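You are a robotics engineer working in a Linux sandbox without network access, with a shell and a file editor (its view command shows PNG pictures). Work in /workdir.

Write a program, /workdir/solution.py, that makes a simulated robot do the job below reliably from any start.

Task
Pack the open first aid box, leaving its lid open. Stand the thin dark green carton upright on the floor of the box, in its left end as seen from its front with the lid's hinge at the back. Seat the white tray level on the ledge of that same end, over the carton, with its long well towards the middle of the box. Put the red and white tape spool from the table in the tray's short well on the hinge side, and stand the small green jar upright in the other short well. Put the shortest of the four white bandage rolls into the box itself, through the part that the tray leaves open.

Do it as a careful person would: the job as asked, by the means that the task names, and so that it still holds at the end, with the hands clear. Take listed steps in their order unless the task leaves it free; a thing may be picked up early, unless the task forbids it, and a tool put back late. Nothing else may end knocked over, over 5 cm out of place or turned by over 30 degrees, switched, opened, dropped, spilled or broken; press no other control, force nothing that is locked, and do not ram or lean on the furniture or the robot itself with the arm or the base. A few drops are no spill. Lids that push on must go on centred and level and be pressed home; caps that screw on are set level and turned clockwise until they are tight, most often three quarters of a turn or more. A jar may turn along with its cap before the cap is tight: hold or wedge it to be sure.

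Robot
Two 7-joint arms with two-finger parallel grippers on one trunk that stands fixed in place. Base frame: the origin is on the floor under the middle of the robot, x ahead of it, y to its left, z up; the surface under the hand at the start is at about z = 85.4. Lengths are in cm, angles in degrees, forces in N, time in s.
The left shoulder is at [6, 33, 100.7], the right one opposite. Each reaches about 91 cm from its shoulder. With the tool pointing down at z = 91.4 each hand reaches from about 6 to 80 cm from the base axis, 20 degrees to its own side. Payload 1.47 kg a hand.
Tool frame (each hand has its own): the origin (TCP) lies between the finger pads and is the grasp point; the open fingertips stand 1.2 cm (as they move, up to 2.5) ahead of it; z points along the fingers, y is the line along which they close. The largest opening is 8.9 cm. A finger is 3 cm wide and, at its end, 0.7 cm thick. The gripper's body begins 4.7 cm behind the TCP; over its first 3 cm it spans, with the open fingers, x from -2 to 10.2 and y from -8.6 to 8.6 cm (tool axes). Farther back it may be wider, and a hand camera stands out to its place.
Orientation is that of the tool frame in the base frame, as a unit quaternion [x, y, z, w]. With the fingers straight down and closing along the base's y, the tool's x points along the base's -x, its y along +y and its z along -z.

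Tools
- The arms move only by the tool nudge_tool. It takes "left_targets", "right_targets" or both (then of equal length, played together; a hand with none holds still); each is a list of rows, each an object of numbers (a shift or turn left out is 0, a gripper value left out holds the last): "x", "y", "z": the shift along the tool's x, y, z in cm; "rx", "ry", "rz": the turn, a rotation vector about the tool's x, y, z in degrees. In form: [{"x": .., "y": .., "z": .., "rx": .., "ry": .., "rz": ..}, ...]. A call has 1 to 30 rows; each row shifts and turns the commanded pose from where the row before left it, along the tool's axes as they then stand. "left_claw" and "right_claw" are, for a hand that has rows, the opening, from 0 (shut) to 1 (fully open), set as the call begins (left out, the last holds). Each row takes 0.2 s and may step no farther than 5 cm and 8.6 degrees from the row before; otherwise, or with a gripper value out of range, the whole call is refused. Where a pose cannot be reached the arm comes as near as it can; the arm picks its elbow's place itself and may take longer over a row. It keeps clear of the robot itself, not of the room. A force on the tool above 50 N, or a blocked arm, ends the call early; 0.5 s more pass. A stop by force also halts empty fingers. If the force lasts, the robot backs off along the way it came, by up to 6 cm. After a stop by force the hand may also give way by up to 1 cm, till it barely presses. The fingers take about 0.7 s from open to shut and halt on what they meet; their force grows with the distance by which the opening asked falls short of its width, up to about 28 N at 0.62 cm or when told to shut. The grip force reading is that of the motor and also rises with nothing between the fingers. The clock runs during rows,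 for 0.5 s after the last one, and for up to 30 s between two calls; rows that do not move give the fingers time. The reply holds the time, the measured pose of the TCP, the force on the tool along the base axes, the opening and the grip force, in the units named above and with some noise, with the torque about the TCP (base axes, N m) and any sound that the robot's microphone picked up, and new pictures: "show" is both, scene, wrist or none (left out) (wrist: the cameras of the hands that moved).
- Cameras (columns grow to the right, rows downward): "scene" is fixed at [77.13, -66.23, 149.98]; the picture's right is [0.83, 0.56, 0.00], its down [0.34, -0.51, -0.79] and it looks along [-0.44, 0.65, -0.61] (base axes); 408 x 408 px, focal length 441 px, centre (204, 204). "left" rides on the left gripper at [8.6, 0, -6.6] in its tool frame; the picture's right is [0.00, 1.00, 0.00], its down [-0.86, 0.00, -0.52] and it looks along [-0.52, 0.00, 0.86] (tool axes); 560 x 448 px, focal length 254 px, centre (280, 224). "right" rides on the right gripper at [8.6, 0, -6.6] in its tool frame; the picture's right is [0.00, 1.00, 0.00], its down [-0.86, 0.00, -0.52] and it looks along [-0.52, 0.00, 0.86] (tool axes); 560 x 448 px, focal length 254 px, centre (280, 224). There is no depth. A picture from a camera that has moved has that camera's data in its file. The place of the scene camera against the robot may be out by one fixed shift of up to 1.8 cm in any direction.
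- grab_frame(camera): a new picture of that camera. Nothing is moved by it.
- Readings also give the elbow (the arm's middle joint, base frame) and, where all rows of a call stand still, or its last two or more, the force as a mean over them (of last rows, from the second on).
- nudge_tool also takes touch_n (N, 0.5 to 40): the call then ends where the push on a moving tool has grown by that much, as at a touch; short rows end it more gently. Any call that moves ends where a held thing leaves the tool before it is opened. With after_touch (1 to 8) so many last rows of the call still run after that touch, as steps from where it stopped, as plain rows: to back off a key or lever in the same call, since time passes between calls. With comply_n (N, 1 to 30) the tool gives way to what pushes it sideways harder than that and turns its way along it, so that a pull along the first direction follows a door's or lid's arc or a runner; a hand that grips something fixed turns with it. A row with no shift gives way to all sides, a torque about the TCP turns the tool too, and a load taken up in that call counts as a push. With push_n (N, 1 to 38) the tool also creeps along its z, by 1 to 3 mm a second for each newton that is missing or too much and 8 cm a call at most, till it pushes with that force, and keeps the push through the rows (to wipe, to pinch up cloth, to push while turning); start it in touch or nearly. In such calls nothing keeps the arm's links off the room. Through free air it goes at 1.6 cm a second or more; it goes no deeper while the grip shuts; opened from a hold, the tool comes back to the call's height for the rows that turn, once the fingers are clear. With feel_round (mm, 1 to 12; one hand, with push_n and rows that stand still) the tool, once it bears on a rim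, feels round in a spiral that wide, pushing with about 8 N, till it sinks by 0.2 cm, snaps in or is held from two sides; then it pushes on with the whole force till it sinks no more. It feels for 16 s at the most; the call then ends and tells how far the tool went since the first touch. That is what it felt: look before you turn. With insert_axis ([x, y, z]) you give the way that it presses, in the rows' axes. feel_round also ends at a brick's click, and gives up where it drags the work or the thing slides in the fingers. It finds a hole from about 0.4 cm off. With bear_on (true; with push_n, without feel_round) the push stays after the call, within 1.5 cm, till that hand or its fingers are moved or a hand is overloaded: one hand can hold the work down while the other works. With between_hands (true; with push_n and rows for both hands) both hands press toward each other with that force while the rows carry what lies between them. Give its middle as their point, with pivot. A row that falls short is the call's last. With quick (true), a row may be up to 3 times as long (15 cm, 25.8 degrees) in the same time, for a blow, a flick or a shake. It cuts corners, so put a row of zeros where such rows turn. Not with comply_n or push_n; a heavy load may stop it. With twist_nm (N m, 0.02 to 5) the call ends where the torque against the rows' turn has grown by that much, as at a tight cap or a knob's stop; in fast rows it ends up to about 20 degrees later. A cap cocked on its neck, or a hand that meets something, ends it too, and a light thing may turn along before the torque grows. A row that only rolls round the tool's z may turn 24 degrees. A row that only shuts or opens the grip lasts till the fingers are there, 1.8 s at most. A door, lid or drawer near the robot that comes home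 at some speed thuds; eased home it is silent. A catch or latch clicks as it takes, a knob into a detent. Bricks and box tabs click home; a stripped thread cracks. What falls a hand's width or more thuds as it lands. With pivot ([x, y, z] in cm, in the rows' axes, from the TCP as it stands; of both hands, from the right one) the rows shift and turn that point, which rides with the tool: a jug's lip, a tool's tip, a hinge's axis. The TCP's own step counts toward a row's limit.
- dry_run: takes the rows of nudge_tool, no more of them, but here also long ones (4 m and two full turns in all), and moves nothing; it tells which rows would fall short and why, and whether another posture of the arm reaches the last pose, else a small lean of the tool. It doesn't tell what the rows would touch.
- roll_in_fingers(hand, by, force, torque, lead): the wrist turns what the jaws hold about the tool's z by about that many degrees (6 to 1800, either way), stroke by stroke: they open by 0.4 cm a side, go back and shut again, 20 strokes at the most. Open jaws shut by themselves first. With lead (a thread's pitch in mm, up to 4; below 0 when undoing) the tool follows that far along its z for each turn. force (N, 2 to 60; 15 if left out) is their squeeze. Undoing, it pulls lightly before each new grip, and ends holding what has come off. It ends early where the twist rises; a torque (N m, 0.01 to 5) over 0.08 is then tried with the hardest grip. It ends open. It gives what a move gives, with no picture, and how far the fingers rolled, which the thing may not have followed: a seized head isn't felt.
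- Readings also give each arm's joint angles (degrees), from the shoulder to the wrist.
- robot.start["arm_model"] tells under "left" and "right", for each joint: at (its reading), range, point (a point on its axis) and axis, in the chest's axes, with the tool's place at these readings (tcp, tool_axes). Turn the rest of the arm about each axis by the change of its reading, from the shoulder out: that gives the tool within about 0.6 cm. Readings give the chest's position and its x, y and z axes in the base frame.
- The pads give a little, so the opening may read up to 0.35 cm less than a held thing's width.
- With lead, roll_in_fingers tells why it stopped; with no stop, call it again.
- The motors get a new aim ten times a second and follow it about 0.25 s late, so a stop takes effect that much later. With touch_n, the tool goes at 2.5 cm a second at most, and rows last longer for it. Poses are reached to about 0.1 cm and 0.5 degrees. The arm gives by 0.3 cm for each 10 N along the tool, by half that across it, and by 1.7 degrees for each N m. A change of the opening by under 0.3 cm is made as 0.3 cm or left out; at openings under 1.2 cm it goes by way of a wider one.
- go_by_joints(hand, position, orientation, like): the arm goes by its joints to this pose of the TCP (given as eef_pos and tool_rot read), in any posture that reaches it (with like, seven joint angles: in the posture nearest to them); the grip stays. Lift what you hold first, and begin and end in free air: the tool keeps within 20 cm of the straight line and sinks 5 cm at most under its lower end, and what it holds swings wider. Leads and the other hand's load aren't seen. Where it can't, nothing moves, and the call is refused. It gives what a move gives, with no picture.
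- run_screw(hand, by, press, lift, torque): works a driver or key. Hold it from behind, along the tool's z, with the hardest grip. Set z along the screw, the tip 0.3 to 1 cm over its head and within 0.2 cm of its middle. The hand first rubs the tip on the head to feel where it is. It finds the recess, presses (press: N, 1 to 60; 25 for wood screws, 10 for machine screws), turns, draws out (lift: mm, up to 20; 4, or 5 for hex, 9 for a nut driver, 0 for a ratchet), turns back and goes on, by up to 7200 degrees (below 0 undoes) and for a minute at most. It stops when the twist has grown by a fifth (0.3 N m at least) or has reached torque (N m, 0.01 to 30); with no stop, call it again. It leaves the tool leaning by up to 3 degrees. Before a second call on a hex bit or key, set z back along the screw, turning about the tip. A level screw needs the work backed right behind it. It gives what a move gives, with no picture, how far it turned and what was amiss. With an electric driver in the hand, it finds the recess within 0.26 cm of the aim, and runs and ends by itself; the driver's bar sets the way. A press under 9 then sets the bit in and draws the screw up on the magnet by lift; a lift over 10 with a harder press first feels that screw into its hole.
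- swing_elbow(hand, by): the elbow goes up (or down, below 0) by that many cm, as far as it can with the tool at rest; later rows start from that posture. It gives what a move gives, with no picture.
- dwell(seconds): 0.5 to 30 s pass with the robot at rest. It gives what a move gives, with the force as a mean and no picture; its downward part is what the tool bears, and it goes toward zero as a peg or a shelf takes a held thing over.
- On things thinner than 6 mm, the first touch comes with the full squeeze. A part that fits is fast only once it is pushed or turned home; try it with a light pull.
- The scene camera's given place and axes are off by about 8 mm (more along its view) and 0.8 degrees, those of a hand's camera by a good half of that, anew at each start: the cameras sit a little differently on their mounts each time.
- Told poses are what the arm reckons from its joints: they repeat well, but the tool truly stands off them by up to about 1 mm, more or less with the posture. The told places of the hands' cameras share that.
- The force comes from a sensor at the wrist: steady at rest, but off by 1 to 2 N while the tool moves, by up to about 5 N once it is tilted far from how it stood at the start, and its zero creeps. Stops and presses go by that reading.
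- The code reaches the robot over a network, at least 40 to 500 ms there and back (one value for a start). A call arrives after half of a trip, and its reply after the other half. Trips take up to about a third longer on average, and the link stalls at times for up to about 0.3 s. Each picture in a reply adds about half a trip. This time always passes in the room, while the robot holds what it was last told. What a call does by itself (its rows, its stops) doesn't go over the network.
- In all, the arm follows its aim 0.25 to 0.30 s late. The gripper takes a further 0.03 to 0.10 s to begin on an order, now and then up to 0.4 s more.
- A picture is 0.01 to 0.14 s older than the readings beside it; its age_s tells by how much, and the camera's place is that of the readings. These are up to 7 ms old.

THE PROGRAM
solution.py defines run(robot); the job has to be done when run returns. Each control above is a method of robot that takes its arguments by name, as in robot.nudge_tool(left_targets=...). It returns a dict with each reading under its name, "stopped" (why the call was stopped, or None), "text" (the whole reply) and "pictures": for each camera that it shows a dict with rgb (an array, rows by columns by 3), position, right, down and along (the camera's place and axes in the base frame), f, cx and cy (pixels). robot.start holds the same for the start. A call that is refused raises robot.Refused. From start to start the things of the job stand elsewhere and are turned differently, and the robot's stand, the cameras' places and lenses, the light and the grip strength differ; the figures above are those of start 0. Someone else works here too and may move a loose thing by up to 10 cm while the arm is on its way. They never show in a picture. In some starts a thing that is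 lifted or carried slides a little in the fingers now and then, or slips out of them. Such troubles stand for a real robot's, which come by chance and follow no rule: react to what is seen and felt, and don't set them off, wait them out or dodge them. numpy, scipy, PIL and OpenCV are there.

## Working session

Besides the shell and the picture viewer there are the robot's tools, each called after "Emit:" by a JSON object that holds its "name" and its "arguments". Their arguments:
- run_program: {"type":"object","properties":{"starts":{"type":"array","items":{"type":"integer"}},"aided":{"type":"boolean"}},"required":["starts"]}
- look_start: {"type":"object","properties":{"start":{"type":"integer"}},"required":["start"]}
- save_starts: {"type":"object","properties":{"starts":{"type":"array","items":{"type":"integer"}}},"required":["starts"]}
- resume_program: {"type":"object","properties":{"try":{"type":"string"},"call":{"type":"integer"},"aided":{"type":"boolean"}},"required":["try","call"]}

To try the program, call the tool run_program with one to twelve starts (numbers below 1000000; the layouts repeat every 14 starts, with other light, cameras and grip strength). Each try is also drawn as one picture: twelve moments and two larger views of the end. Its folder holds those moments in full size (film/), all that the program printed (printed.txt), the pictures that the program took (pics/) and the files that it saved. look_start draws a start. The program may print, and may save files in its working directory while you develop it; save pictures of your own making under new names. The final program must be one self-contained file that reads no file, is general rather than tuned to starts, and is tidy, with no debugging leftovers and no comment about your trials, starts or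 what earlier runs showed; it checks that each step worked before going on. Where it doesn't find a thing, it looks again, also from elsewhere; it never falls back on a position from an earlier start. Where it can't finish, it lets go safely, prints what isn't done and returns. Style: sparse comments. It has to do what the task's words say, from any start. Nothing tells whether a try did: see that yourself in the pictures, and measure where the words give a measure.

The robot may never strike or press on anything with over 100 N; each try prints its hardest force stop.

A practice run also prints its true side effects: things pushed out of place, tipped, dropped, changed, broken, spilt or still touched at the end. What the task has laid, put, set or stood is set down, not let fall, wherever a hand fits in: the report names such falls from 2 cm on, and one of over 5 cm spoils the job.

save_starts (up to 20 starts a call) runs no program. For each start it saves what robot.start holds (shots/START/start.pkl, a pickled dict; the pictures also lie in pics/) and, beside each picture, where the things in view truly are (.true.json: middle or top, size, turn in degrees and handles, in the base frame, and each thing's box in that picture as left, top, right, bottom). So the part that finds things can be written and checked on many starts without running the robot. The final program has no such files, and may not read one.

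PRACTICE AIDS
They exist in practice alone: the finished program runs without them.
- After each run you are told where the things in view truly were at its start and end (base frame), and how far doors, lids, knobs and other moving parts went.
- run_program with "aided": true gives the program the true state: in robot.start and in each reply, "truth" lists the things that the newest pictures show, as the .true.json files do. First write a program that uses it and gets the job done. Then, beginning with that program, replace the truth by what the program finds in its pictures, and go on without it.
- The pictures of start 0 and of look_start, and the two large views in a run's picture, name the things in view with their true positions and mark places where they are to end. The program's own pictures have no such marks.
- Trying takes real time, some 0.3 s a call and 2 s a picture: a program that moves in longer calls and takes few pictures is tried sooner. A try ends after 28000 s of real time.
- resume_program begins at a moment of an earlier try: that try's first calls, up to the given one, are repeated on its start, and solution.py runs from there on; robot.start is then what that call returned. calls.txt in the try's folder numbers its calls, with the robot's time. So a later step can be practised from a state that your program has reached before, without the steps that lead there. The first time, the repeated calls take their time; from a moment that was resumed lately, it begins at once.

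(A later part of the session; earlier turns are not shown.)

```bash
cd /workdir; mkdir -p dev; cat > dev/common.py <<'E'
import pickle, json, numpy as np, cv2, glob, os
def load(s):
    return pickle.load(open(f'/workdir/shots/{s}/start.pkl','rb'))
def truth(s):
    T={}
    for c in ('scene','left','right'):
        for t in json.load(open(f'/workdir/shots/{s}/pics/000_{c}.true.json'))['things']:
            T.setdefault(t['name'],t)
    return T
def save(p,rgb): cv2.imwrite(p,np.ascontiguousarray(rgb[...,::-1]) if rgb.ndim==3 else rgb)
E
cd dev; python3 -c "
from common import *
for n in ['first aid box','first aid box lid','first aid box ledge','left end of the first aid box','light blue carton','dark green carton','white tray','tray\'s back well','tape spool','white tape cover','green balm jar','balm jar lid','short bandage roll']:
    print(n)
    for s in range(20):
        t=truth(s).get(n)
        print('  ',s,{k:v for k,v in t.items() if k not in('name','box','moves','shut_open')} if t else None)
for s in range(20):
    d=load(s); print(s,d['left_eef_pos'],d['left_tool_rot'],d['right_eef_pos'],d['right_tool_rot'],d['pictures']['scene']['position'],d['pictures']['scene']['f'],d['pictures']['left']['f'],d['chest position'], [k for k in truth(s) if k not in truth(0)])
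"

```

```text
first aid box
   0 {'centre': [58.4, -4.4, 91.7], 'size': [27.5, 18.2, 12.6], 'yaw': -93.0, 'tilt': 0, 'foot_top_z': [85.4, 98.0]}
   1 {'centre': [60.2, 0.6, 91.9], 'size': [27.5, 18.2, 12.6], 'yaw': -95.0, 'tilt': 0, 'foot_top_z': [85.6, 98.2]}
   2 {'centre': [62.3, 3.1, 91.7], 'size': [27.5, 18.2, 12.6], 'yaw': -94.0, 'tilt': 0, 'foot_top_z': [85.4, 98.0]}
   3 {'centre': [57.2, -6.8, 91.1], 'size': [27.5, 18.2, 12.6], 'yaw': -95.0, 'tilt': 0, 'foot_top_z': [84.8, 97.4]}
   4 {'centre': [55.1, 6.5, 91.6], 'size': [27.5, 18.2, 12.6], 'yaw': -83.0, 'tilt': 0, 'foot_top_z': [85.3, 97.9]}
   5 {'centre': [62.4, -4.9, 91.2], 'size': [27.5, 18.2, 12.6], 'yaw': -93.0, 'tilt': 0, 'foot_top_z': [84.9, 97.5]}
   6 {'centre': [60.2, 1.8, 91.3], 'size': [27.5, 18.2, 12.6], 'yaw': -90.0, 'tilt': 0, 'foot_top_z': [85.0, 97.6]}
   7 {'centre': [55.8, -4.7, 90.5], 'size': [27.5, 18.2, 12.6], 'yaw': -96.0, 'tilt': 0, 'foot_top_z': [84.2, 96.8]}
   8 {'centre': [59.0, 6.4, 90.3], 'size': [27.5, 18.2, 12.6], 'yaw': -83.0, 'tilt': 0, 'foot_top_z': [84.1, 96.6]}
   9 {'centre': [56.5, -0.2, 91.2], 'size': [27.5, 18.2, 12.6], 'yaw': -95.0, 'tilt': 0, 'foot_top_z': [84.9, 97.5]}
   10 {'centre': [59.5, -1.4, 91.1], 'size': [27.5, 18.2, 12.6], 'yaw': -90.0, 'tilt': 0, 'foot_top_z': [84.8, 97.3]}
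   11 {'centre': [57.7, 2.9, 90.9], 'size': [27.5, 18.2, 12.6], 'yaw': -87.0, 'tilt': 0, 'foot_top_z': [84.6, 97.2]}
   12 {'centre': [63.5, -6.4, 90.3], 'size': [27.5, 18.2, 12.6], 'yaw': -96.0, 'tilt': 0, 'foot_top_z': [84.1, 96.6]}
   13 {'centre': [59.1, -7.1, 90.8], 'size': [27.5, 18.2, 12.6], 'yaw': -95.0, 'tilt': 0, 'foot_top_z': [84.5, 97.0]}
   14 {'centre': [58.4, -4.4, 90.7], 'size': [27.5, 18.2, 12.6], 'yaw': -93.0, 'tilt': 0, 'foot_top_z': [84.4, 96.9]}
   15 {'centre': [60.2, 0.6, 90.7], 'size': [27.5, 18.2, 12.6], 'yaw': -95.0, 'tilt': 0, 'foot_top_z': [84.4, 96.9]}
   16 {'centre': [62.3, 3.1, 90.5], 'size': [27.5, 18.2, 12.6], 'yaw': -94.0, 'tilt': 0, 'foot_top_z': [84.2, 96.8]}
   17 {'centre': [57.2, -6.8, 92.0], 'size': [27.5, 18.2, 12.6], 'yaw': -95.0, 'tilt': 0, 'foot_top_z': [85.7, 98.3]}
   18 {'centre': [55.1, 6.4, 91.1], 'size': [27.5, 18.2, 12.6], 'yaw': -83.0, 'tilt': 0, 'foot_top_z': [84.8, 97.4]}
   19 {'centre': [62.4, -4.9, 91.4], 'size': [27.5, 18.2, 12.6], 'yaw': -93.0, 'tilt': 0, 'foot_top_z': [85.1, 97.7]}
first aid box lid
   0 {'centre': [73.7, -5.1, 104.7], 'handles': [[74.6, -13.6, 113.1]], 'axis': [0.04, 1.0, 0.0], 'pivot': [67.1, -4.8, 97.8], 'now': 115.0}
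   1 None
   2 None
   3 {'centre': [72.4, -8.2, 104.1], 'handles': [[72.9, -16.7, 112.5]], 'axis': [0.09, 1.0, 0.0], 'pivot': [65.8, -7.6, 97.2], 'now': 115.0}
   4 {'centre': [70.2, 8.2, 104.5], 'handles': [[72.5, -0.1, 113.0]], 'axis': [-0.11, 0.99, 0.0], 'pivot': [63.7, 7.4, 97.7], 'now': 115.0}
   5 None
   6 {'centre': [75.5, 1.8, 104.3], 'handles': [[76.8, -6.7, 112.7]], 'axis': [0.0, 1.0, 0.0], 'pivot': [68.9, 1.8, 97.4], 'now': 115.0}
   7 {'centre': [70.9, -6.3, 103.4], 'handles': [[71.3, -14.8, 111.9]], 'axis': [0.11, 0.99, 0.0], 'pivot': [64.4, -5.6, 96.6], 'now': 115.0}
   8 {'centre': [74.1, 8.2, 103.3], 'handles': [[76.4, -0.1, 111.8]], 'axis': [-0.12, 0.99, 0.0], 'pivot': [67.6, 7.4, 96.5], 'now': 115.0}
   9 None
   10 {'centre': [74.7, -1.4, 104.0], 'handles': [[76.0, -9.9, 112.5]], 'axis': [0.0, 1.0, 0.0], 'pivot': [68.1, -1.4, 97.2], 'now': 115.0}
   11 {'centre': [72.9, 3.7, 103.9], 'handles': [[74.6, -4.7, 112.3]], 'axis': [-0.05, 1.0, 0.0], 'pivot': [66.3, 3.4, 97.0], 'now': 115.0}
   12 None
   13 None
   14 None
   15 None
   16 None
   17 {'centre': [72.4, -8.2, 105.0], 'handles': [[72.9, -16.7, 113.4]], 'axis': [0.09, 1.0, 0.0], 'pivot': [65.8, -7.6, 98.1], 'now': 115.0}
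   18 {'centre': [70.2, 8.2, 104.1], 'handles': [[72.5, -0.1, 112.5]], 'axis': [-0.11, 0.99, 0.0], 'pivot': [63.7, 7.4, 97.2], 'now': 115.0}
   19 {'centre': [77.6, -5.8, 104.4], 'handles': [[78.5, -14.3, 112.8]], 'axis': [0.06, 1.0, 0.0], 'pivot': [71.1, -5.4, 97.5], 'now': 115.0}
first aid box ledge
   0 {'top': [58.4, 1.9, 94.7], 'size': [12.6, 14.8], 'yaw': -93.0}
   1 {'top': [60.4, 6.9, 94.9], 'size': [12.6, 14.8], 'yaw': -95.0}
   2 {'top': [62.4, 9.4, 94.6], 'size': [12.6, 14.8], 'yaw': -94.0}
   3 {'top': [57.5, -0.5, 94.1], 'size': [12.6, 14.8], 'yaw': -95.0}
   4 {'top': [54.1, 12.7, 94.5], 'size': [12.6, 14.8], 'yaw': -83.0}
   5 {'top': [62.5, 1.4, 94.1], 'size': [12.6, 14.8], 'yaw': -93.0}
   6 {'top': [59.9, 8.1, 94.2], 'size': [12.6, 14.8], 'yaw': -90.0}
   7 {'top': [56.1, 1.6, 93.4], 'size': [12.6, 14.8], 'yaw': -96.0}
   8 {'top': [57.9, 12.6, 93.3], 'size': [12.6, 14.8], 'yaw': -83.0}
   9 {'top': [56.7, 6.1, 94.1], 'size': [12.6, 14.8], 'yaw': -95.0}
   10 {'top': [59.2, 4.9, 94.0], 'size': [12.6, 14.8], 'yaw': -90.0}
   11 {'top': [57.0, 9.2, 93.8], 'size': [12.6, 14.8], 'yaw': -87.0}
   12 {'top': [63.8, -0.1, 93.3], 'size': [12.6, 14.8], 'yaw': -96.0}
   13 {'top': [59.4, -0.8, 93.7], 'size': [12.6, 14.8], 'yaw': -95.0}
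   14 {'top': [58.4, 1.9, 93.6], 'size': [12.6, 14.8], 'yaw': -93.0}
   15 {'top': [60.4, 6.9, 93.6], 'size': [12.6, 14.8], 'yaw': -95.0}
   16 {'top': [62.4, 9.4, 93.4], 'size': [12.6, 14.8], 'yaw': -94.0}
   17 {'top': [57.5, -0.5, 95.0], 'size': [12.6, 14.8], 'yaw': -95.0}
   18 {'top': [54.1, 12.7, 94.1], 'size': [12.6, 14.8], 'yaw': -83.0}
   19 {'top': [62.5, 1.4, 94.4], 'size': [12.6, 14.8], 'yaw': -93.0}
left end of the first aid box
   0 {'top': [58.4, 1.8, 85.7], 'size': [9.8, 11.6], 'yaw': -93.0}
   1 {'top': [60.4, 6.8, 85.9], 'size': [9.8, 11.6], 'yaw': -95.0}
   2 {'top': [62.4, 9.3, 85.7], 'size': [9.8, 11.6], 'yaw': -94.0}
   3 {'top': [57.5, -0.6, 85.1], 'size': [9.8, 11.6], 'yaw': -95.0}
   4 {'top': [54.1, 12.6, 85.6], 'size': [9.8, 11.6], 'yaw': -83.0}
   5 {'top': [62.5, 1.3, 85.2], 'size': [9.8, 11.6], 'yaw': -93.0}
   6 {'top': [59.9, 8.0, 85.3], 'size': [9.8, 11.6], 'yaw': -90.0}
   7 {'top': [56.1, 1.5, 84.5], 'size': [9.8, 11.6], 'yaw': -96.0}
   8 {'top': [57.9, 12.5, 84.4], 'size': [9.8, 11.6], 'yaw': -83.0}
   9 {'top': [56.7, 6.0, 85.2], 'size': [9.8, 11.6], 'yaw': -95.0}
   10 {'top': [59.2, 4.8, 85.1], 'size': [9.8, 11.6], 'yaw': -90.0}
   11 {'top': [57.0, 9.1, 84.9], 'size': [9.8, 11.6], 'yaw': -87.0}
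   12 {'top': [63.8, -0.2, 84.4], 'size': [9.8, 11.6], 'yaw': -96.0}
   13 {'top': [59.4, -0.9, 84.8], 'size': [9.8, 11.6], 'yaw': -95.0}
   14 {'top': [58.4, 1.8, 84.7], 'size': [9.8, 11.6], 'yaw': -93.0}
   15 {'top': [60.4, 6.8, 84.7], 'size': [9.8, 11.6], 'yaw': -95.0}
   16 {'top': [62.4, 9.3, 84.5], 'size': [9.8, 11.6], 'yaw': -94.0}
   17 {'top': [57.5, -0.6, 86.0], 'size': [9.8, 11.6], 'yaw': -95.0}
   18 {'top': [54.1, 12.6, 85.1], 'size': [9.8, 11.6], 'yaw': -83.0}
   19 {'top': [62.5, 1.3, 85.4], 'size': [9.8, 11.6], 'yaw': -93.0}
light blue carton
   0 {'centre': [60.5, -6.7, 89.0], 'size': [6.2, 7.0, 6.6], 'yaw': -92.0, 'tilt': 0, 'foot_top_z': [85.7, 92.3]}
   1 {'centre': [62.1, -1.8, 89.2], 'size': [6.2, 7.0, 6.6], 'yaw': -94.0, 'tilt': 0, 'foot_top_z': [85.9, 92.5]}
   2 None
   3 {'centre': [59.1, -9.2, 88.4], 'size': [6.2, 7.0, 6.6], 'yaw': -94.0, 'tilt': 0, 'foot_top_z': [85.1, 91.7]}
   4 {'centre': [57.5, 4.5, 88.9], 'size': [6.2, 7.0, 6.6], 'yaw': -82.0, 'tilt': 0, 'foot_top_z': [85.6, 92.2]}
   5 {'centre': [64.4, -7.3, 88.5], 'size': [6.2, 7.0, 6.6], 'yaw': -92.0, 'tilt': 0, 'foot_top_z': [85.2, 91.8]}
   6 {'centre': [62.4, -0.5, 88.6], 'size': [6.2, 7.0, 6.6], 'yaw': -89.0, 'tilt': 0, 'foot_top_z': [85.3, 91.9]}
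   7 {'centre': [57.7, -7.1, 87.8], 'size': [6.2, 7.0, 6.6], 'yaw': -95.0, 'tilt': 0, 'foot_top_z': [84.5, 91.1]}
   8 {'centre': [61.4, 4.4, 87.7], 'size': [6.2, 7.0, 6.6], 'yaw': -82.0, 'tilt': 0, 'foot_top_z': [84.4, 91.0]}
   9 None
   10 {'centre': [61.6, -3.7, 88.4], 'size': [6.2, 7.0, 6.6], 'yaw': -89.0, 'tilt': 0, 'foot_top_z': [85.1, 91.7]}
   11 None
   12 None
   13 {'centre': [61.0, -9.6, 88.1], 'size': [6.2, 7.0, 6.6], 'yaw': -94.0, 'tilt': 0, 'foot_top_z': [84.8, 91.4]}
   14 None
   15 None
   16 None
   17 {'centre': [59.1, -9.2, 89.3], 'size': [6.2, 7.0, 6.6], 'yaw': -94.0, 'tilt': 0, 'foot_top_z': [86.0, 92.6]}
   18 {'centre': [57.5, 4.5, 88.4], 'size': [6.2, 7.0, 6.6], 'yaw': -82.0, 'tilt': 0, 'foot_top_z': [85.1, 91.7]}
   19 {'centre': [64.4, -7.3, 88.7], 'size': [6.2, 7.0, 6.6], 'yaw': -92.0, 'tilt': 0, 'foot_top_z': [85.4, 92.0]}
dark green carton
   0 {'centre': [35.9, 11.9, 88.5], 'size': [2.2, 6.6, 6.2], 'yaw': -97.0, 'tilt': 0, 'foot_top_z': [85.4, 91.6]}
   1 {'centre': [39.3, 18.2, 88.7], 'size': [2.2, 6.6, 6.2], 'yaw': 1.0, 'tilt': 0, 'foot_top_z': [85.6, 91.8]}
   2 {'centre': [44.6, 21.8, 88.5], 'size': [2.2, 6.6, 6.2], 'yaw': 4.0, 'tilt': 0, 'foot_top_z': [85.4, 91.6]}
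   3 {'centre': [37.5, 9.2, 87.9], 'size': [2.2, 6.6, 6.2], 'yaw': -62.0, 'tilt': 0, 'foot_top_z': [84.8, 91.0]}
   4 {'centre': [34.1, 20.1, 88.4], 'size': [2.2, 6.6, 6.2], 'yaw': -83.0, 'tilt': 0, 'foot_top_z': [85.3, 91.5]}
   5 {'centre': [42.0, 10.7, 88.0], 'size': [2.2, 6.6, 6.2], 'yaw': 13.0, 'tilt': 0, 'foot_top_z': [84.9, 91.1]}
   6 {'centre': [37.7, 18.4, 88.1], 'size': [2.2, 6.6, 6.2], 'yaw': 1.0, 'tilt': 0, 'foot_top_z': [85.0, 91.2]}
   7 {'centre': [38.2, 13.3, 87.3], 'size': [2.2, 6.6, 6.2], 'yaw': -96.0, 'tilt': 0, 'foot_top_z': [84.2, 90.4]}
   8 {'centre': [38.6, 21.0, 87.2], 'size': [2.2, 6.6, 6.2], 'yaw': -98.0, 'tilt': 0, 'foot_top_z': [84.1, 90.3]}
   9 {'centre': [36.1, 19.5, 88.0], 'size': [2.2, 6.6, 6.2], 'yaw': 30.0, 'tilt': 0, 'foot_top_z': [84.9, 91.1]}
   10 {'centre': [38.1, 14.2, 87.9], 'size': [2.2, 6.6, 6.2], 'yaw': -103.0, 'tilt': 0, 'foot_top_z': [84.8, 91.0]}
   11 {'centre': [34.1, 19.6, 87.7], 'size': [2.2, 6.6, 6.2], 'yaw': -127.0, 'tilt': 0, 'foot_top_z': [84.6, 90.8]}
   12 {'centre': [45.9, 11.4, 87.2], 'size': [2.2, 6.6, 6.2], 'yaw': -96.0, 'tilt': 0, 'foot_top_z': [84.1, 90.3]}
   13 {'centre': [38.4, 9.9, 87.6], 'size': [2.2, 6.6, 6.2], 'yaw': 35.0, 'tilt': 0, 'foot_top_z': [84.5, 90.7]}
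   14 {'centre': [35.9, 11.9, 87.5], 'size': [2.2, 6.6, 6.2], 'yaw': -97.0, 'tilt': 0, 'foot_top_z': [84.4, 90.6]}
   15 {'centre': [39.3, 18.2, 87.5], 'size': [2.2, 6.6, 6.2], 'yaw': 1.0, 'tilt': 0, 'foot_top_z': [84.4, 90.6]}
   16 {'centre': [44.6, 21.8, 87.3], 'size': [2.2, 6.6, 6.2], 'yaw': 4.0, 'tilt': 0, 'foot_top_z': [84.2, 90.4]}
   17 {'centre': [37.5, 9.2, 88.8], 'size': [2.2, 6.6, 6.2], 'yaw': -62.0, 'tilt': 0, 'foot_top_z': [85.7, 91.9]}
   18 {'centre': [34.1, 20.1, 87.9], 'size': [2.2, 6.6, 6.2], 'yaw': -83.0, 'tilt': 0, 'foot_top_z': [84.8, 91.0]}
   19 {'centre': [42.0, 10.7, 88.2], 'size': [2.2, 6.6, 6.2], 'yaw': 13.0, 'tilt': 0, 'foot_top_z': [85.1, 91.3]}
white tray
   0 {'centre': [33.2, -4.7, 87.0], 'size': [12.7, 14.8, 3.1], 'yaw': 34.0, 'tilt': 0, 'foot_top_z': [85.4, 88.5]}
   1 {'centre': [31.9, 6.7, 87.2], 'size': [12.7, 14.8, 3.1], 'yaw': 94.0, 'tilt': 0, 'foot_top_z': [85.6, 88.7]}
   2 {'centre': [33.5, 4.3, 87.0], 'size': [12.7, 14.8, 3.1], 'yaw': -3.0, 'tilt': 0, 'foot_top_z': [85.4, 88.5]}
   3 {'centre': [31.1, -7.6, 86.4], 'size': [12.7, 14.8, 3.1], 'yaw': 36.0, 'tilt': 0, 'foot_top_z': [84.8, 87.9]}
   4 {'centre': [28.1, 5.9, 86.8], 'size': [12.7, 14.8, 3.1], 'yaw': 44.0, 'tilt': 0, 'foot_top_z': [85.3, 88.4]}
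   5 {'centre': [34.0, -7.9, 86.5], 'size': [12.7, 14.8, 3.1], 'yaw': -43.0, 'tilt': 0, 'foot_top_z': [84.9, 88.0]}
   6 {'centre': [38.1, 5.0, 86.6], 'size': [12.7, 14.8, 3.1], 'yaw': 177.0, 'tilt': 0, 'foot_top_z': [85.0, 88.1]}
   7 {'centre': [30.5, 2.4, 85.7], 'size': [12.7, 14.8, 3.1], 'yaw': -82.0, 'tilt': 0, 'foot_top_z': [84.2, 87.3]}
   8 {'centre': [36.5, 7.8, 85.6], 'size': [12.7, 14.8, 3.1], 'yaw': -16.0, 'tilt': 0, 'foot_top_z': [84.1, 87.2]}
   9 {'centre': [27.5, 6.0, 86.5], 'size': [12.7, 14.8, 3.1], 'yaw': 146.0, 'tilt': 0, 'foot_top_z': [84.9, 88.0]}
   10 {'centre': [30.5, -4.5, 86.3], 'size': [12.7, 14.8, 3.1], 'yaw': 10.0, 'tilt': 0, 'foot_top_z': [84.8, 87.9]}
   11 {'centre': [36.9, 6.2, 86.2], 'size': [12.7, 14.8, 3.1], 'yaw': -157.0, 'tilt': 0, 'foot_top_z': [84.6, 87.7]}
   12 {'centre': [40.1, -9.0, 85.6], 'size': [12.7, 14.8, 3.1], 'yaw': -171.0, 'tilt': 0, 'foot_top_z': [84.1, 87.2]}
   13 {'centre': [39.5, -10.6, 86.0], 'size': [12.7, 14.8, 3.1], 'yaw': 71.0, 'tilt': 0, 'foot_top_z': [84.5, 87.6]}
   14 {'centre': [33.2, -4.7, 85.9], 'size': [12.7, 14.8, 3.1], 'yaw': 34.0, 'tilt': 0, 'foot_top_z': [84.4, 87.5]}
   15 {'centre': [31.9, 6.7, 85.9], 'size': [12.7, 14.8, 3.1], 'yaw': 94.0, 'tilt': 0, 'foot_top_z': [84.4, 87.5]}
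   16 {'centre': [33.5, 4.3, 85.7], 'size': [12.7, 14.8, 3.1], 'yaw': -3.0, 'tilt': 0, 'foot_top_z': [84.2, 87.3]}
   17 {'centre': [31.1, -7.6, 87.3], 'size': [12.7, 14.8, 3.1], 'yaw': 36.0, 'tilt': 0, 'foot_top_z': [85.7, 88.8]}
   18 {'centre': [28.1, 5.9, 86.4], 'size': [12.7, 14.8, 3.1], 'yaw': 44.0, 'tilt': 0, 'foot_top_z': [84.8, 87.9]}
   19 {'centre': [34.0, -7.9, 86.7], 'size': [12.7, 14.8, 3.1], 'yaw': -43.0, 'tilt': 0, 'foot_top_z': [85.1, 88.2]}
tray's back well
   0 {'top': [29.9, -2.7, 85.7], 'size': [7.4, 6.2], 'yaw': 34.0}
   1 {'top': [28.5, 4.9, 85.9], 'size': [7.4, 6.2], 'yaw': 94.0}
   2 {'top': [32.1, 7.9, 85.7], 'size': [7.4, 6.2], 'yaw': -3.0}
   3 {'top': [27.7, -5.7, 85.1], 'size': [7.4, 6.2], 'yaw': 36.0}
   4 {'top': [24.5, 7.3, 85.6], 'size': [7.4, 6.2], 'yaw': 44.0}
   5 {'top': [35.3, -4.2, 85.2], 'size': [7.4, 6.2], 'yaw': -43.0}
   6 {'top': [39.5, 1.4, 85.3], 'size': [7.4, 6.2], 'yaw': 177.0}
   7 {'top': [33.8, 4.5, 84.5], 'size': [7.4, 6.2], 'yaw': -82.0}
   8 {'top': [35.9, 11.6, 84.4], 'size': [7.4, 6.2], 'yaw': -16.0}
   9 {'top': [26.9, 2.2, 85.2], 'size': [7.4, 6.2], 'yaw': 146.0}
   10 {'top': [28.3, -1.3, 85.1], 'size': [7.4, 6.2], 'yaw': 10.0}
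   11 {'top': [39.8, 3.6, 84.9], 'size': [7.4, 6.2], 'yaw': -157.0}
   12 {'top': [42.2, -12.2, 84.4], 'size': [7.4, 6.2], 'yaw': -171.0}
   13 {'top': [35.7, -11.0, 84.8], 'size': [7.4, 6.2], 'yaw': 71.0}
   14 {'top': [29.9, -2.7, 84.7], 'size': [7.4, 6.2], 'yaw': 34.0}
   15 {'top': [28.5, 4.9, 84.7], 'size': [7.4, 6.2], 'yaw': 94.0}
   16 {'top': [32.1, 7.9, 84.5], 'size': [7.4, 6.2], 'yaw': -3.0}
   17 {'top': [27.7, -5.7, 86.0], 'size': [7.4, 6.2], 'yaw': 36.0}
   18 {'top': [24.5, 7.3, 85.1], 'size': [7.4, 6.2], 'yaw': 44.0}
   19 {'top': [35.3, -4.2, 85.4], 'size': [7.4, 6.2], 'yaw': -43.0}
tape spool
   0 {'centre': [48.6, -29.9, 86.8], 'size': [3.7, 3.7, 2.7], 'yaw': -73.0, 'tilt': 0, 'foot_top_z': [85.4, 88.1]}
   1 {'centre': [49.2, -24.5, 87.0], 'size': [3.7, 3.7, 2.7], 'yaw': -75.0, 'tilt': 0, 'foot_top_z': [85.6, 88.3]}
   2 {'centre': [51.8, -22.2, 86.8], 'size': [3.7, 3.7, 2.7], 'yaw': -74.0, 'tilt': 0, 'foot_top_z': [85.4, 88.1]}
   3 {'centre': [46.2, -31.8, 86.2], 'size': [3.7, 3.7, 2.7], 'yaw': -75.0, 'tilt': 0, 'foot_top_z': [84.8, 87.5]}
   4 {'centre': [49.4, -20.3, 86.6], 'size': [3.7, 3.7, 2.7], 'yaw': -63.0, 'tilt': 0, 'foot_top_z': [85.3, 88.0]}
   5 {'centre': [52.3, -30.3, 86.3], 'size': [3.7, 3.7, 2.7], 'yaw': -73.0, 'tilt': 0, 'foot_top_z': [84.9, 87.6]}
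   6 {'centre': [51.5, -24.2, 86.4], 'size': [3.7, 3.7, 2.7], 'yaw': -70.0, 'tilt': 0, 'foot_top_z': [85.0, 87.7]}
   7 {'centre': [44.4, -29.5, 85.5], 'size': [3.7, 3.7, 2.7], 'yaw': -76.0, 'tilt': 0, 'foot_top_z': [84.2, 86.9]}
   8 {'centre': [53.5, -20.4, 85.4], 'size': [3.7, 3.7, 2.7], 'yaw': -63.0, 'tilt': 0, 'foot_top_z': [84.1, 86.8]}
   9 {'centre': [45.4, -25.2, 86.3], 'size': [3.7, 3.7, 2.7], 'yaw': -75.0, 'tilt': 0, 'foot_top_z': [84.9, 87.6]}
   10 {'centre': [50.7, -27.4, 86.1], 'size': [3.7, 3.7, 2.7], 'yaw': -70.0, 'tilt': 0, 'foot_top_z': [84.8, 87.5]}
   11 {'centre': [50.3, -23.5, 86.0], 'size': [3.7, 3.7, 2.7], 'yaw': -67.0, 'tilt': 0, 'foot_top_z': [84.6, 87.3]}
   12 {'centre': [52.2, -31.4, 85.4], 'size': [3.7, 3.7, 2.7], 'yaw': -76.0, 'tilt': 0, 'foot_top_z': [84.1, 86.8]}
   13 {'centre': [48.0, -32.1, 85.8], 'size': [3.7, 3.7, 2.7], 'yaw': -75.0, 'tilt': 0, 'foot_top_z': [84.5, 87.2]}
   14 {'centre': [48.6, -29.9, 85.7], 'size': [3.7, 3.7, 2.7], 'yaw': -73.0, 'tilt': 0, 'foot_top_z': [84.4, 87.1]}
   15 {'centre': [49.2, -24.5, 85.7], 'size': [3.7, 3.7, 2.7], 'yaw': -75.0, 'tilt': 0, 'foot_top_z': [84.4, 87.1]}
   16 {'centre': [51.8, -22.2, 85.5], 'size': [3.7, 3.7, 2.7], 'yaw': -74.0, 'tilt': 0, 'foot_top_z': [84.2, 86.9]}
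   17 {'centre': [46.2, -31.8, 87.1], 'size': [3.7, 3.7, 2.7], 'yaw': -75.0, 'tilt': 0, 'foot_top_z': [85.7, 88.4]}
   18 {'centre': [49.4, -20.3, 86.2], 'size': [3.7, 3.7, 2.7], 'yaw': -63.0, 'tilt': 0, 'foot_top_z': [84.8, 87.5]}
   19 {'centre': [52.3, -30.3, 86.5], 'size': [3.7, 3.7, 2.7], 'yaw': -73.0, 'tilt': 0, 'foot_top_z': [85.1, 87.8]}
white tape cover
   0 {'centre': [48.6, -29.9, 86.8], 'size': [4.2, 4.2, 2.7], 'yaw': -73.0, 'tilt': 0, 'foot_top_z': [85.5, 88.1]}
   1 None
   2 None
   3 None
   4 {'centre': [49.4, -20.3, 86.7], 'size': [4.2, 4.2, 2.7], 'yaw': -63.0, 'tilt': 0, 'foot_top_z': [85.3, 88.0]}
   5 {'centre': [52.3, -30.3, 86.3], 'size': [4.2, 4.2, 2.7], 'yaw': -73.0, 'tilt': 0, 'foot_top_z': [84.9, 87.6]}
   6 {'centre': [51.5, -24.2, 86.4], 'size': [4.2, 4.2, 2.7], 'yaw': -70.0, 'tilt': 0, 'foot_top_z': [85.1, 87.7]}
   7 {'centre': [44.4, -29.5, 85.6], 'size': [4.2, 4.2, 2.7], 'yaw': -76.0, 'tilt': 0, 'foot_top_z': [84.2, 86.9]}
   8 {'centre': [53.5, -20.4, 85.4], 'size': [4.2, 4.2, 2.7], 'yaw': -63.0, 'tilt': 0, 'foot_top_z': [84.1, 86.8]}
   9 {'centre': [45.4, -25.2, 86.3], 'size': [4.2, 4.2, 2.7], 'yaw': -75.0, 'tilt': 0, 'foot_top_z': [84.9, 87.6]}
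   10 {'centre': [50.7, -27.4, 86.2], 'size': [4.2, 4.2, 2.7], 'yaw': -70.0, 'tilt': 0, 'foot_top_z': [84.8, 87.5]}
   11 {'centre': [50.3, -23.5, 86.0], 'size': [4.2, 4.2, 2.7], 'yaw': -67.0, 'tilt': 0, 'foot_top_z': [84.7, 87.3]}
   12 None
   13 {'centre': [48.0, -32.1, 85.8], 'size': [4.2, 4.2, 2.7], 'yaw': -75.0, 'tilt': 0, 'foot_top_z': [84.5, 87.2]}
   14 None
   15 None
   16 {'centre': [51.8, -22.2, 85.6], 'size': [4.2, 4.2, 2.7], 'yaw': -74.0, 'tilt': 0, 'foot_top_z': [84.2, 86.9]}
   17 {'centre': [46.2, -31.8, 87.1], 'size': [4.2, 4.2, 2.7], 'yaw': -75.0, 'tilt': 0, 'foot_top_z': [85.8, 88.4]}
   18 {'centre': [49.4, -20.3, 86.2], 'size': [4.2, 4.2, 2.7], 'yaw': -63.0, 'tilt': 0, 'foot_top_z': [84.9, 87.5]}
   19 {'centre': [52.3, -30.3, 86.5], 'size': [4.2, 4.2, 2.7], 'yaw': -73.0, 'tilt': 0, 'foot_top_z': [85.2, 87.8]}
green balm jar
   0 {'centre': [37.3, -21.5, 87.9], 'size': [4.3, 4.3, 5.0], 'yaw': -93.0, 'tilt': 0, 'foot_top_z': [85.4, 90.4]}
   1 {'centre': [38.4, -15.6, 88.1], 'size': [4.3, 4.3, 5.0], 'yaw': -95.0, 'tilt': 0, 'foot_top_z': [85.6, 90.6]}
   2 {'centre': [40.8, -13.5, 87.9], 'size': [4.3, 4.3, 5.0], 'yaw': -94.0, 'tilt': 0, 'foot_top_z': [85.4, 90.4]}
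   3 {'centre': [35.3, -22.8, 87.3], 'size': [4.3, 4.3, 5.0], 'yaw': -95.0, 'tilt': 0, 'foot_top_z': [84.8, 89.8]}
   4 {'centre': [37.0, -13.8, 87.8], 'size': [4.3, 4.3, 5.0], 'yaw': -83.0, 'tilt': 0, 'foot_top_z': [85.3, 90.3]}
   5 {'centre': [41.1, -21.7, 87.4], 'size': [4.3, 4.3, 5.0], 'yaw': -93.0, 'tilt': 0, 'foot_top_z': [84.9, 89.9]}
   6 {'centre': [39.9, -16.2, 87.5], 'size': [4.3, 4.3, 5.0], 'yaw': -90.0, 'tilt': 0, 'foot_top_z': [85.0, 90.0]}
   7 {'centre': [33.7, -20.4, 86.7], 'size': [4.3, 4.3, 5.0], 'yaw': -96.0, 'tilt': 0, 'foot_top_z': [84.2, 89.2]}
   8 {'centre': [41.0, -13.9, 86.6], 'size': [4.3, 4.3, 5.0], 'yaw': -83.0, 'tilt': 0, 'foot_top_z': [84.1, 89.1]}
   9 {'centre': [34.6, -16.2, 87.4], 'size': [4.3, 4.3, 5.0], 'yaw': -95.0, 'tilt': 0, 'foot_top_z': [84.9, 89.9]}
   10 {'centre': [39.1, -19.4, 87.3], 'size': [4.3, 4.3, 5.0], 'yaw': -90.0, 'tilt': 0, 'foot_top_z': [84.8, 89.8]}
   11 {'centre': [38.3, -16.1, 87.1], 'size': [4.3, 4.3, 5.0], 'yaw': -87.0, 'tilt': 0, 'foot_top_z': [84.6, 89.6]}
   12 {'centre': [41.5, -22.3, 86.6], 'size': [4.3, 4.3, 5.0], 'yaw': -96.0, 'tilt': 0, 'foot_top_z': [84.1, 89.1]}
   13 {'centre': [37.2, -23.1, 87.0], 'size': [4.3, 4.3, 5.0], 'yaw': -95.0, 'tilt': 0, 'foot_top_z': [84.5, 89.5]}
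   14 {'centre': [37.3, -21.5, 86.9], 'size': [4.3, 4.3, 5.0], 'yaw': -93.0, 'tilt': 0, 'foot_top_z': [84.4, 89.4]}
   15 {'centre': [38.4, -15.6, 86.9], 'size': [4.3, 4.3, 5.0], 'yaw': -95.0, 'tilt': 0, 'foot_top_z': [84.4, 89.4]}
   16 {'centre': [40.8, -13.5, 86.7], 'size': [4.3, 4.3, 5.0], 'yaw': -94.0, 'tilt': 0, 'foot_top_z': [84.2, 89.2]}
   17 {'centre': [35.3, -22.8, 88.2], 'size': [4.3, 4.3, 5.0], 'yaw': -95.0, 'tilt': 0, 'foot_top_z': [85.7, 90.7]}
   18 {'centre': [37.0, -13.8, 87.3], 'size': [4.3, 4.3, 5.0], 'yaw': -83.0, 'tilt': 0, 'foot_top_z': [84.8, 89.8]}
   19 {'centre': [41.1, -21.7, 87.6], 'size': [4.3, 4.3, 5.0], 'yaw': -93.0, 'tilt': 0, 'foot_top_z': [85.1, 90.1]}
balm jar lid
   0 {'centre': [37.3, -21.5, 90.1], 'size': [3.6, 3.6, 1.3], 'yaw': -93.0, 'tilt': 0, 'foot_top_z': [89.5, 90.8]}
   1 {'centre': [38.4, -15.6, 90.3], 'size': [3.6, 3.6, 1.3], 'yaw': -95.0, 'tilt': 0, 'foot_top_z': [89.7, 91.0]}
   2 {'centre': [40.8, -13.5, 90.1], 'size': [3.6, 3.6, 1.3], 'yaw': -94.0, 'tilt': 0, 'foot_top_z': [89.5, 90.8]}
   3 {'centre': [35.3, -22.8, 89.5], 'size': [3.6, 3.6, 1.3], 'yaw': -95.0, 'tilt': 0, 'foot_top_z': [88.9, 90.2]}
   4 {'centre': [37.0, -13.8, 90.0], 'size': [3.6, 3.6, 1.3], 'yaw': -83.0, 'tilt': 0, 'foot_top_z': [89.3, 90.6]}
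   5 {'centre': [41.1, -21.7, 89.6], 'size': [3.6, 3.6, 1.3], 'yaw': -93.0, 'tilt': 0, 'foot_top_z': [89.0, 90.3]}
   6 {'centre': [39.9, -16.2, 89.7], 'size': [3.6, 3.6, 1.3], 'yaw': -90.0, 'tilt': 0, 'foot_top_z': [89.1, 90.4]}
   7 {'centre': [33.7, -20.4, 88.9], 'size': [3.6, 3.6, 1.3], 'yaw': -96.0, 'tilt': 0, 'foot_top_z': [88.2, 89.5]}
   8 {'centre': [41.0, -13.9, 88.8], 'size': [3.6, 3.6, 1.3], 'yaw': -83.0, 'tilt': 0, 'foot_top_z': [88.1, 89.4]}
   9 {'centre': [34.6, -16.2, 89.6], 'size': [3.6, 3.6, 1.3], 'yaw': -95.0, 'tilt': 0, 'foot_top_z': [89.0, 90.3]}
   10 {'centre': [39.1, -19.4, 89.5], 'size': [3.6, 3.6, 1.3], 'yaw': -90.0, 'tilt': 0, 'foot_top_z': [88.8, 90.1]}
   11 {'centre': [38.3, -16.1, 89.3], 'size': [3.6, 3.6, 1.3], 'yaw': -87.0, 'tilt': 0, 'foot_top_z': [88.7, 90.0]}
   12 {'centre': [41.5, -22.3, 88.8], 'size': [3.6, 3.6, 1.3], 'yaw': -96.0, 'tilt': 0, 'foot_top_z': [88.1, 89.4]}
   13 {'centre': [37.2, -23.1, 89.2], 'size': [3.6, 3.6, 1.3], 'yaw': -95.0, 'tilt': 0, 'foot_top_z': [88.5, 89.8]}
   14 {'centre': [37.3, -21.5, 89.1], 'size': [3.6, 3.6, 1.3], 'yaw': -93.0, 'tilt': 0, 'foot_top_z': [88.4, 89.7]}
   15 {'centre': [38.4, -15.6, 89.1], 'size': [3.6, 3.6, 1.3], 'yaw': -95.0, 'tilt': 0, 'foot_top_z': [88.4, 89.7]}
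   16 {'centre': [40.8, -13.5, 88.9], 'size': [3.6, 3.6, 1.3], 'yaw': -94.0, 'tilt': 0, 'foot_top_z': [88.2, 89.5]}
   17 {'centre': [35.3, -22.8, 90.4], 'size': [3.6, 3.6, 1.3], 'yaw': -95.0, 'tilt': 0, 'foot_top_z': [89.8, 91.1]}
   18 {'centre': [37.0, -13.8, 89.5], 'size': [3.6, 3.6, 1.3], 'yaw': -83.0, 'tilt': 0, 'foot_top_z': [88.9, 90.2]}
   19 {'centre': [41.1, -21.7, 89.8], 'size': [3.6, 3.6, 1.3], 'yaw': -93.0, 'tilt': 0, 'foot_top_z': [89.2, 90.5]}
short bandage roll
   0 {'centre': [62.5, -29.8, 86.7], 'corners': [[64.9, -28.5, 86.4], [60.6, -28.2, 86.4], [60.5, -30.6, 86.8], [64.6, -31.0, 86.8]], 'top_z': 87.8}
   1 {'centre': [63.2, -25.0, 86.9], 'corners': [[65.6, -23.7, 86.7], [61.3, -23.3, 86.6], [61.1, -25.7, 87.1], [65.2, -26.3, 87.0]], 'top_z': 88.1}
   2 {'centre': [65.8, -22.4, 86.7], 'corners': [[68.1, -21.1, 86.4], [63.9, -20.7, 86.4], [63.7, -23.2, 86.8], [67.8, -23.7, 86.8]], 'top_z': 87.8}
   3 {'centre': [60.1, -32.3, 86.1], 'corners': [[62.5, -31.1, 85.9], [58.2, -30.6, 85.8], [58.0, -33.1, 86.3], [62.1, -33.7, 86.2]], 'top_z': 87.3}
   4 {'centre': [63.2, -18.0, 86.6], 'corners': [[65.3, -16.3, 86.3], [61.0, -16.7, 86.3], [61.3, -19.1, 86.7], [65.4, -18.9, 86.6]], 'top_z': 87.7}
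   5 {'centre': [66.2, -30.3, 86.2], 'corners': [[68.6, -29.1, 85.9], [64.3, -28.7, 85.9], [64.1, -31.2, 86.3], [68.2, -31.6, 86.3]], 'top_z': 87.3}
   6 {'centre': [65.4, -23.4, 86.3], 'corners': [[67.7, -22.0, 86.0], [63.4, -21.9, 86.0], [63.4, -24.4, 86.4], [67.5, -24.6, 86.4]], 'top_z': 87.4}
   7 {'centre': [58.3, -30.2, 85.5], 'corners': [[60.8, -29.1, 85.2], [56.5, -28.5, 85.2], [56.2, -31.0, 85.6], [60.3, -31.6, 85.5]], 'top_z': 86.6}
   8 {'centre': [67.2, -18.0, 85.3], 'corners': [[69.3, -16.3, 85.1], [65.0, -16.7, 85.1], [65.3, -19.2, 85.5], [69.4, -18.9, 85.4]], 'top_z': 86.5}
   9 {'centre': [59.4, -25.7, 86.2], 'corners': [[61.8, -24.5, 85.9], [57.5, -24.0, 85.9], [57.3, -26.5, 86.3], [61.4, -27.1, 86.3]], 'top_z': 87.3}
   10 {'centre': [64.7, -26.6, 86.1], 'corners': [[67.0, -25.2, 85.8], [62.7, -25.1, 85.8], [62.7, -27.6, 86.2], [66.8, -27.8, 86.1]], 'top_z': 87.2}
   11 {'centre': [64.2, -22.0, 85.9], 'corners': [[66.4, -20.4, 85.6], [62.1, -20.6, 85.6], [62.3, -23.0, 86.0], [66.4, -23.0, 86.0]], 'top_z': 87.0}
   12 {'centre': [66.2, -32.0, 85.3], 'corners': [[68.6, -30.8, 85.1], [64.3, -30.3, 85.1], [64.1, -32.8, 85.5], [68.1, -33.4, 85.4]], 'top_z': 86.5}
   13 {'centre': [61.9, -32.7, 85.7], 'corners': [[64.3, -31.5, 85.5], [60.1, -31.0, 85.5], [59.8, -33.5, 85.9], [63.9, -34.1, 85.8]], 'top_z': 86.9}
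   14 {'centre': [62.5, -29.8, 85.7], 'corners': [[64.9, -28.5, 85.4], [60.6, -28.2, 85.4], [60.5, -30.6, 85.8], [64.6, -31.0, 85.7]], 'top_z': 86.8}
   15 {'centre': [63.2, -25.0, 85.7], 'corners': [[65.6, -23.7, 85.4], [61.3, -23.3, 85.4], [61.1, -25.7, 85.8], [65.2, -26.3, 85.7]], 'top_z': 86.8}
   16 {'centre': [65.8, -22.4, 85.5], 'corners': [[68.1, -21.1, 85.2], [63.9, -20.7, 85.2], [63.7, -23.2, 85.6], [67.8, -23.7, 85.5]], 'top_z': 86.6}
   17 {'centre': [60.1, -32.3, 87.0], 'corners': [[62.5, -31.1, 86.8], [58.2, -30.6, 86.7], [58.0, -33.1, 87.1], [62.1, -33.7, 87.1]], 'top_z': 88.2}
   18 {'centre': [63.2, -18.0, 86.1], 'corners': [[65.3, -16.3, 85.9], [61.0, -16.7, 85.8], [61.3, -19.2, 86.3], [65.4, -18.9, 86.2]], 'top_z': 87.3}
   19 {'centre': [66.2, -30.3, 86.4], 'corners': [[68.6, -29.1, 86.2], [64.3, -28.7, 86.1], [64.1, -31.2, 86.5], [68.2, -31.6, 86.5]], 'top_z': 87.6}
0 [38.57, 6.56, 117.1] [-0.002, 1.0, -0.001, 0.001] [31.88, -22.75, 124.59] [0.0, 1.0, 0.001, 0.0] [ 77.13 -66.23 149.98] 441.4 253.9 [-0.01, 0.02, 100.7] []
1 [35.78, 15.85, 121.07] [0.001, 1.0, 0.001, -0.001] [29.39, -12.79, 129.03] [0.0, 1.0, 0.0, 0.0] [ 82.88  46.52 158.06] 434.1 253.9 [-0.0, 0.0, 100.71] []
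2 [30.55, 9.65, 127.51] [0.0, 1.0, 0.0, 0.0] [30.45, -9.96, 126.86] [0.0, 1.0, 0.0, 0.0] [ 67.09 -52.51 166.08] 431.2 253.9 [-0.01, -0.01, 100.7] []
3 [31.82, 3.81, 116.57] [-0.001, 1.0, 0.0, 0.0] [31.92, -22.68, 128.7] [-0.001, 1.0, 0.002, -0.001] [ 53.3  -57.92 171.39] 476.0 253.9 [0.01, 0.0, 100.7] []
4 [36.25, 14.79, 124.37] [0.0, 1.0, 0.0, 0.0] [37.05, -12.49, 120.92] [-0.001, 1.0, 0.001, -0.001] [ 68.99 -33.47 175.08] 418.0 253.9 [-0.01, 0.01, 100.69] []
5 [31.81, 4.02, 116.51] [0.0, 1.0, 0.0, 0.0] [33.93, -19.59, 123.4] [0.001, 1.0, 0.0, 0.0] [ 74.63  25.07 174.42] 425.3 253.9 [0.0, -0.0, 100.68] []
6 [37.42, 11.55, 122.72] [0.0, 1.0, 0.0, 0.0] [37.07, -12.54, 122.66] [0.0, 1.0, 0.0, 0.0] [ 58.88  53.88 163.45] 409.8 253.9 [-0.0, 0.01, 100.7] []
7 [37.22, 12.04, 121.05] [0.001, 1.0, 0.0, 0.0] [31.94, -22.64, 117.95] [0.0, 1.0, 0.0, 0.0] [ 72.1  -46.93 167.89] 419.9 253.9 [-0.0, 0.0, 100.7] ['bandage roll']
8 [35.43, 16.68, 121.08] [0.001, 1.0, 0.001, 0.001] [36.25, -14.8, 123.03] [0.0, 1.0, -0.001, -0.001] [ 60.19  54.62 162.39] 418.3 253.9 [0.01, 0.01, 100.7] []
9 [30.51, 9.85, 124.92] [-0.001, 1.0, 0.0, 0.0] [34.01, -19.35, 127.98] [-0.001, 1.0, 0.0, 0.0] [ 73.27 -35.7  173.1 ] 431.7 253.9 [-0.0, -0.0, 100.7] []
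10 [37.21, 12.2, 124.19] [0.0, 1.0, 0.0, 0.0] [34.88, -17.6, 119.22] [-0.001, 1.0, -0.002, 0.0] [ 60.5  -50.52 173.5 ] 454.2 253.9 [-0.01, 0.01, 100.7] ['bandage roll']
11 [36.34, 14.59, 125.6] [0.0, 1.0, 0.0, 0.0] [36.11, -15.14, 125.82] [-0.001, 1.0, 0.0, 0.0] [ 73.49 -67.89 196.71] 560.5 253.9 [0.0, 0.0, 100.69] []
12 [31.92, 3.22, 115.67] [0.0, 1.0, 0.001, -0.001] [34.09, -19.3, 125.45] [0.001, 1.0, 0.0, 0.0] [ 51.08 -60.25 169.43] 481.2 253.9 [0.02, 0.0, 100.72] []
13 [31.88, 3.4, 116.08] [0.0, 1.0, 0.0, 0.0] [31.47, -23.31, 120.91] [0.0, 1.0, 0.0, 0.0] [ 67.64 -68.38 155.53] 443.3 253.9 [-0.0, 0.03, 100.7] []
14 [31.57, 5.24, 127.02] [-0.001, 1.0, 0.001, 0.0] [30.91, -24.01, 127.09] [0.0, 1.0, 0.0, 0.0] [ 54.46  35.48 174.02] 404.2 253.9 [-0.01, 0.01, 100.71] []
15 [36.78, 13.36, 124.53] [0.001, 1.0, 0.0, 0.0] [28.43, -14.77, 128.63] [0.0, 1.0, 0.0, 0.0] [ 79.31  56.3  200.81] 560.5 253.9 [0.01, -0.0, 100.69] []
16 [34.74, 17.92, 119.9] [0.001, 1.0, 0.0, 0.001] [34.95, -17.68, 126.27] [0.0, 1.0, 0.001, 0.001] [ 75.78 -50.1  162.22] 435.1 253.9 [0.01, -0.02, 100.7] []
17 [38.34, 7.76, 121.44] [0.002, 1.0, -0.001, 0.001] [29.07, -26.23, 121.71] [0.0, 1.0, 0.0, 0.0] [ 57.67 -65.66 164.14] 450.1 253.9 [0.0, 0.01, 100.69] []
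18 [36.48, 14.2, 125.63] [0.001, 1.0, 0.001, 0.0] [36.93, -13.05, 122.01] [0.0, 1.0, 0.0, 0.0] [ 71.9   31.98 172.67] 446.5 253.9 [0.01, -0.01, 100.69] []
19 [38.6, 6.75, 119.93] [0.0, 1.0, 0.0, 0.0] [33.4, -20.35, 124.66] [-0.001, 1.0, 0.001, 0.0] [ 74.87  41.05 163.53] 413.7 253.9 [0.0, -0.0, 100.7] []
```

```bash
cd /workdir/dev; mkdir -p v; python3 -c "
from common import *
for k,ss in enumerate([(0,1,2),(3,4,5),(6,7,8),(9,10,11),(12,13,14)]):
    rows=[]
    for s in ss:
        P=load(s)['pictures']
        rows.append(np.hstack([cv2.resize(P['scene']['rgb'],(448,448)),P['right']['rgb'],P['left']['rgb']]))
    save(f'v/m{k}.png',np.vstack(rows))
print(truth(7)['bandage roll'],truth(10)['bandage roll'])
"

```

```text
{'name': 'bandage roll', 'centre': [53.5, -33.0, 85.4], 'corners': [[58.5, -34.1, 86.0], [58.7, -32.7, 84.9], [48.4, -31.9, 84.9], [48.3, -33.4, 86.0]], 'top_z': 86.6, 'box': [157, 346, 211, 401]} {'name': 'bandage roll', 'centre': [60.2, -29.9, 86.0], 'corners': [[65.3, -30.4, 86.5], [65.3, -29.0, 85.5], [55.0, -29.3, 85.5], [55.1, -30.8, 86.5]], 'top_z': 87.2, 'box': [212, 359, 277, 399]}
```

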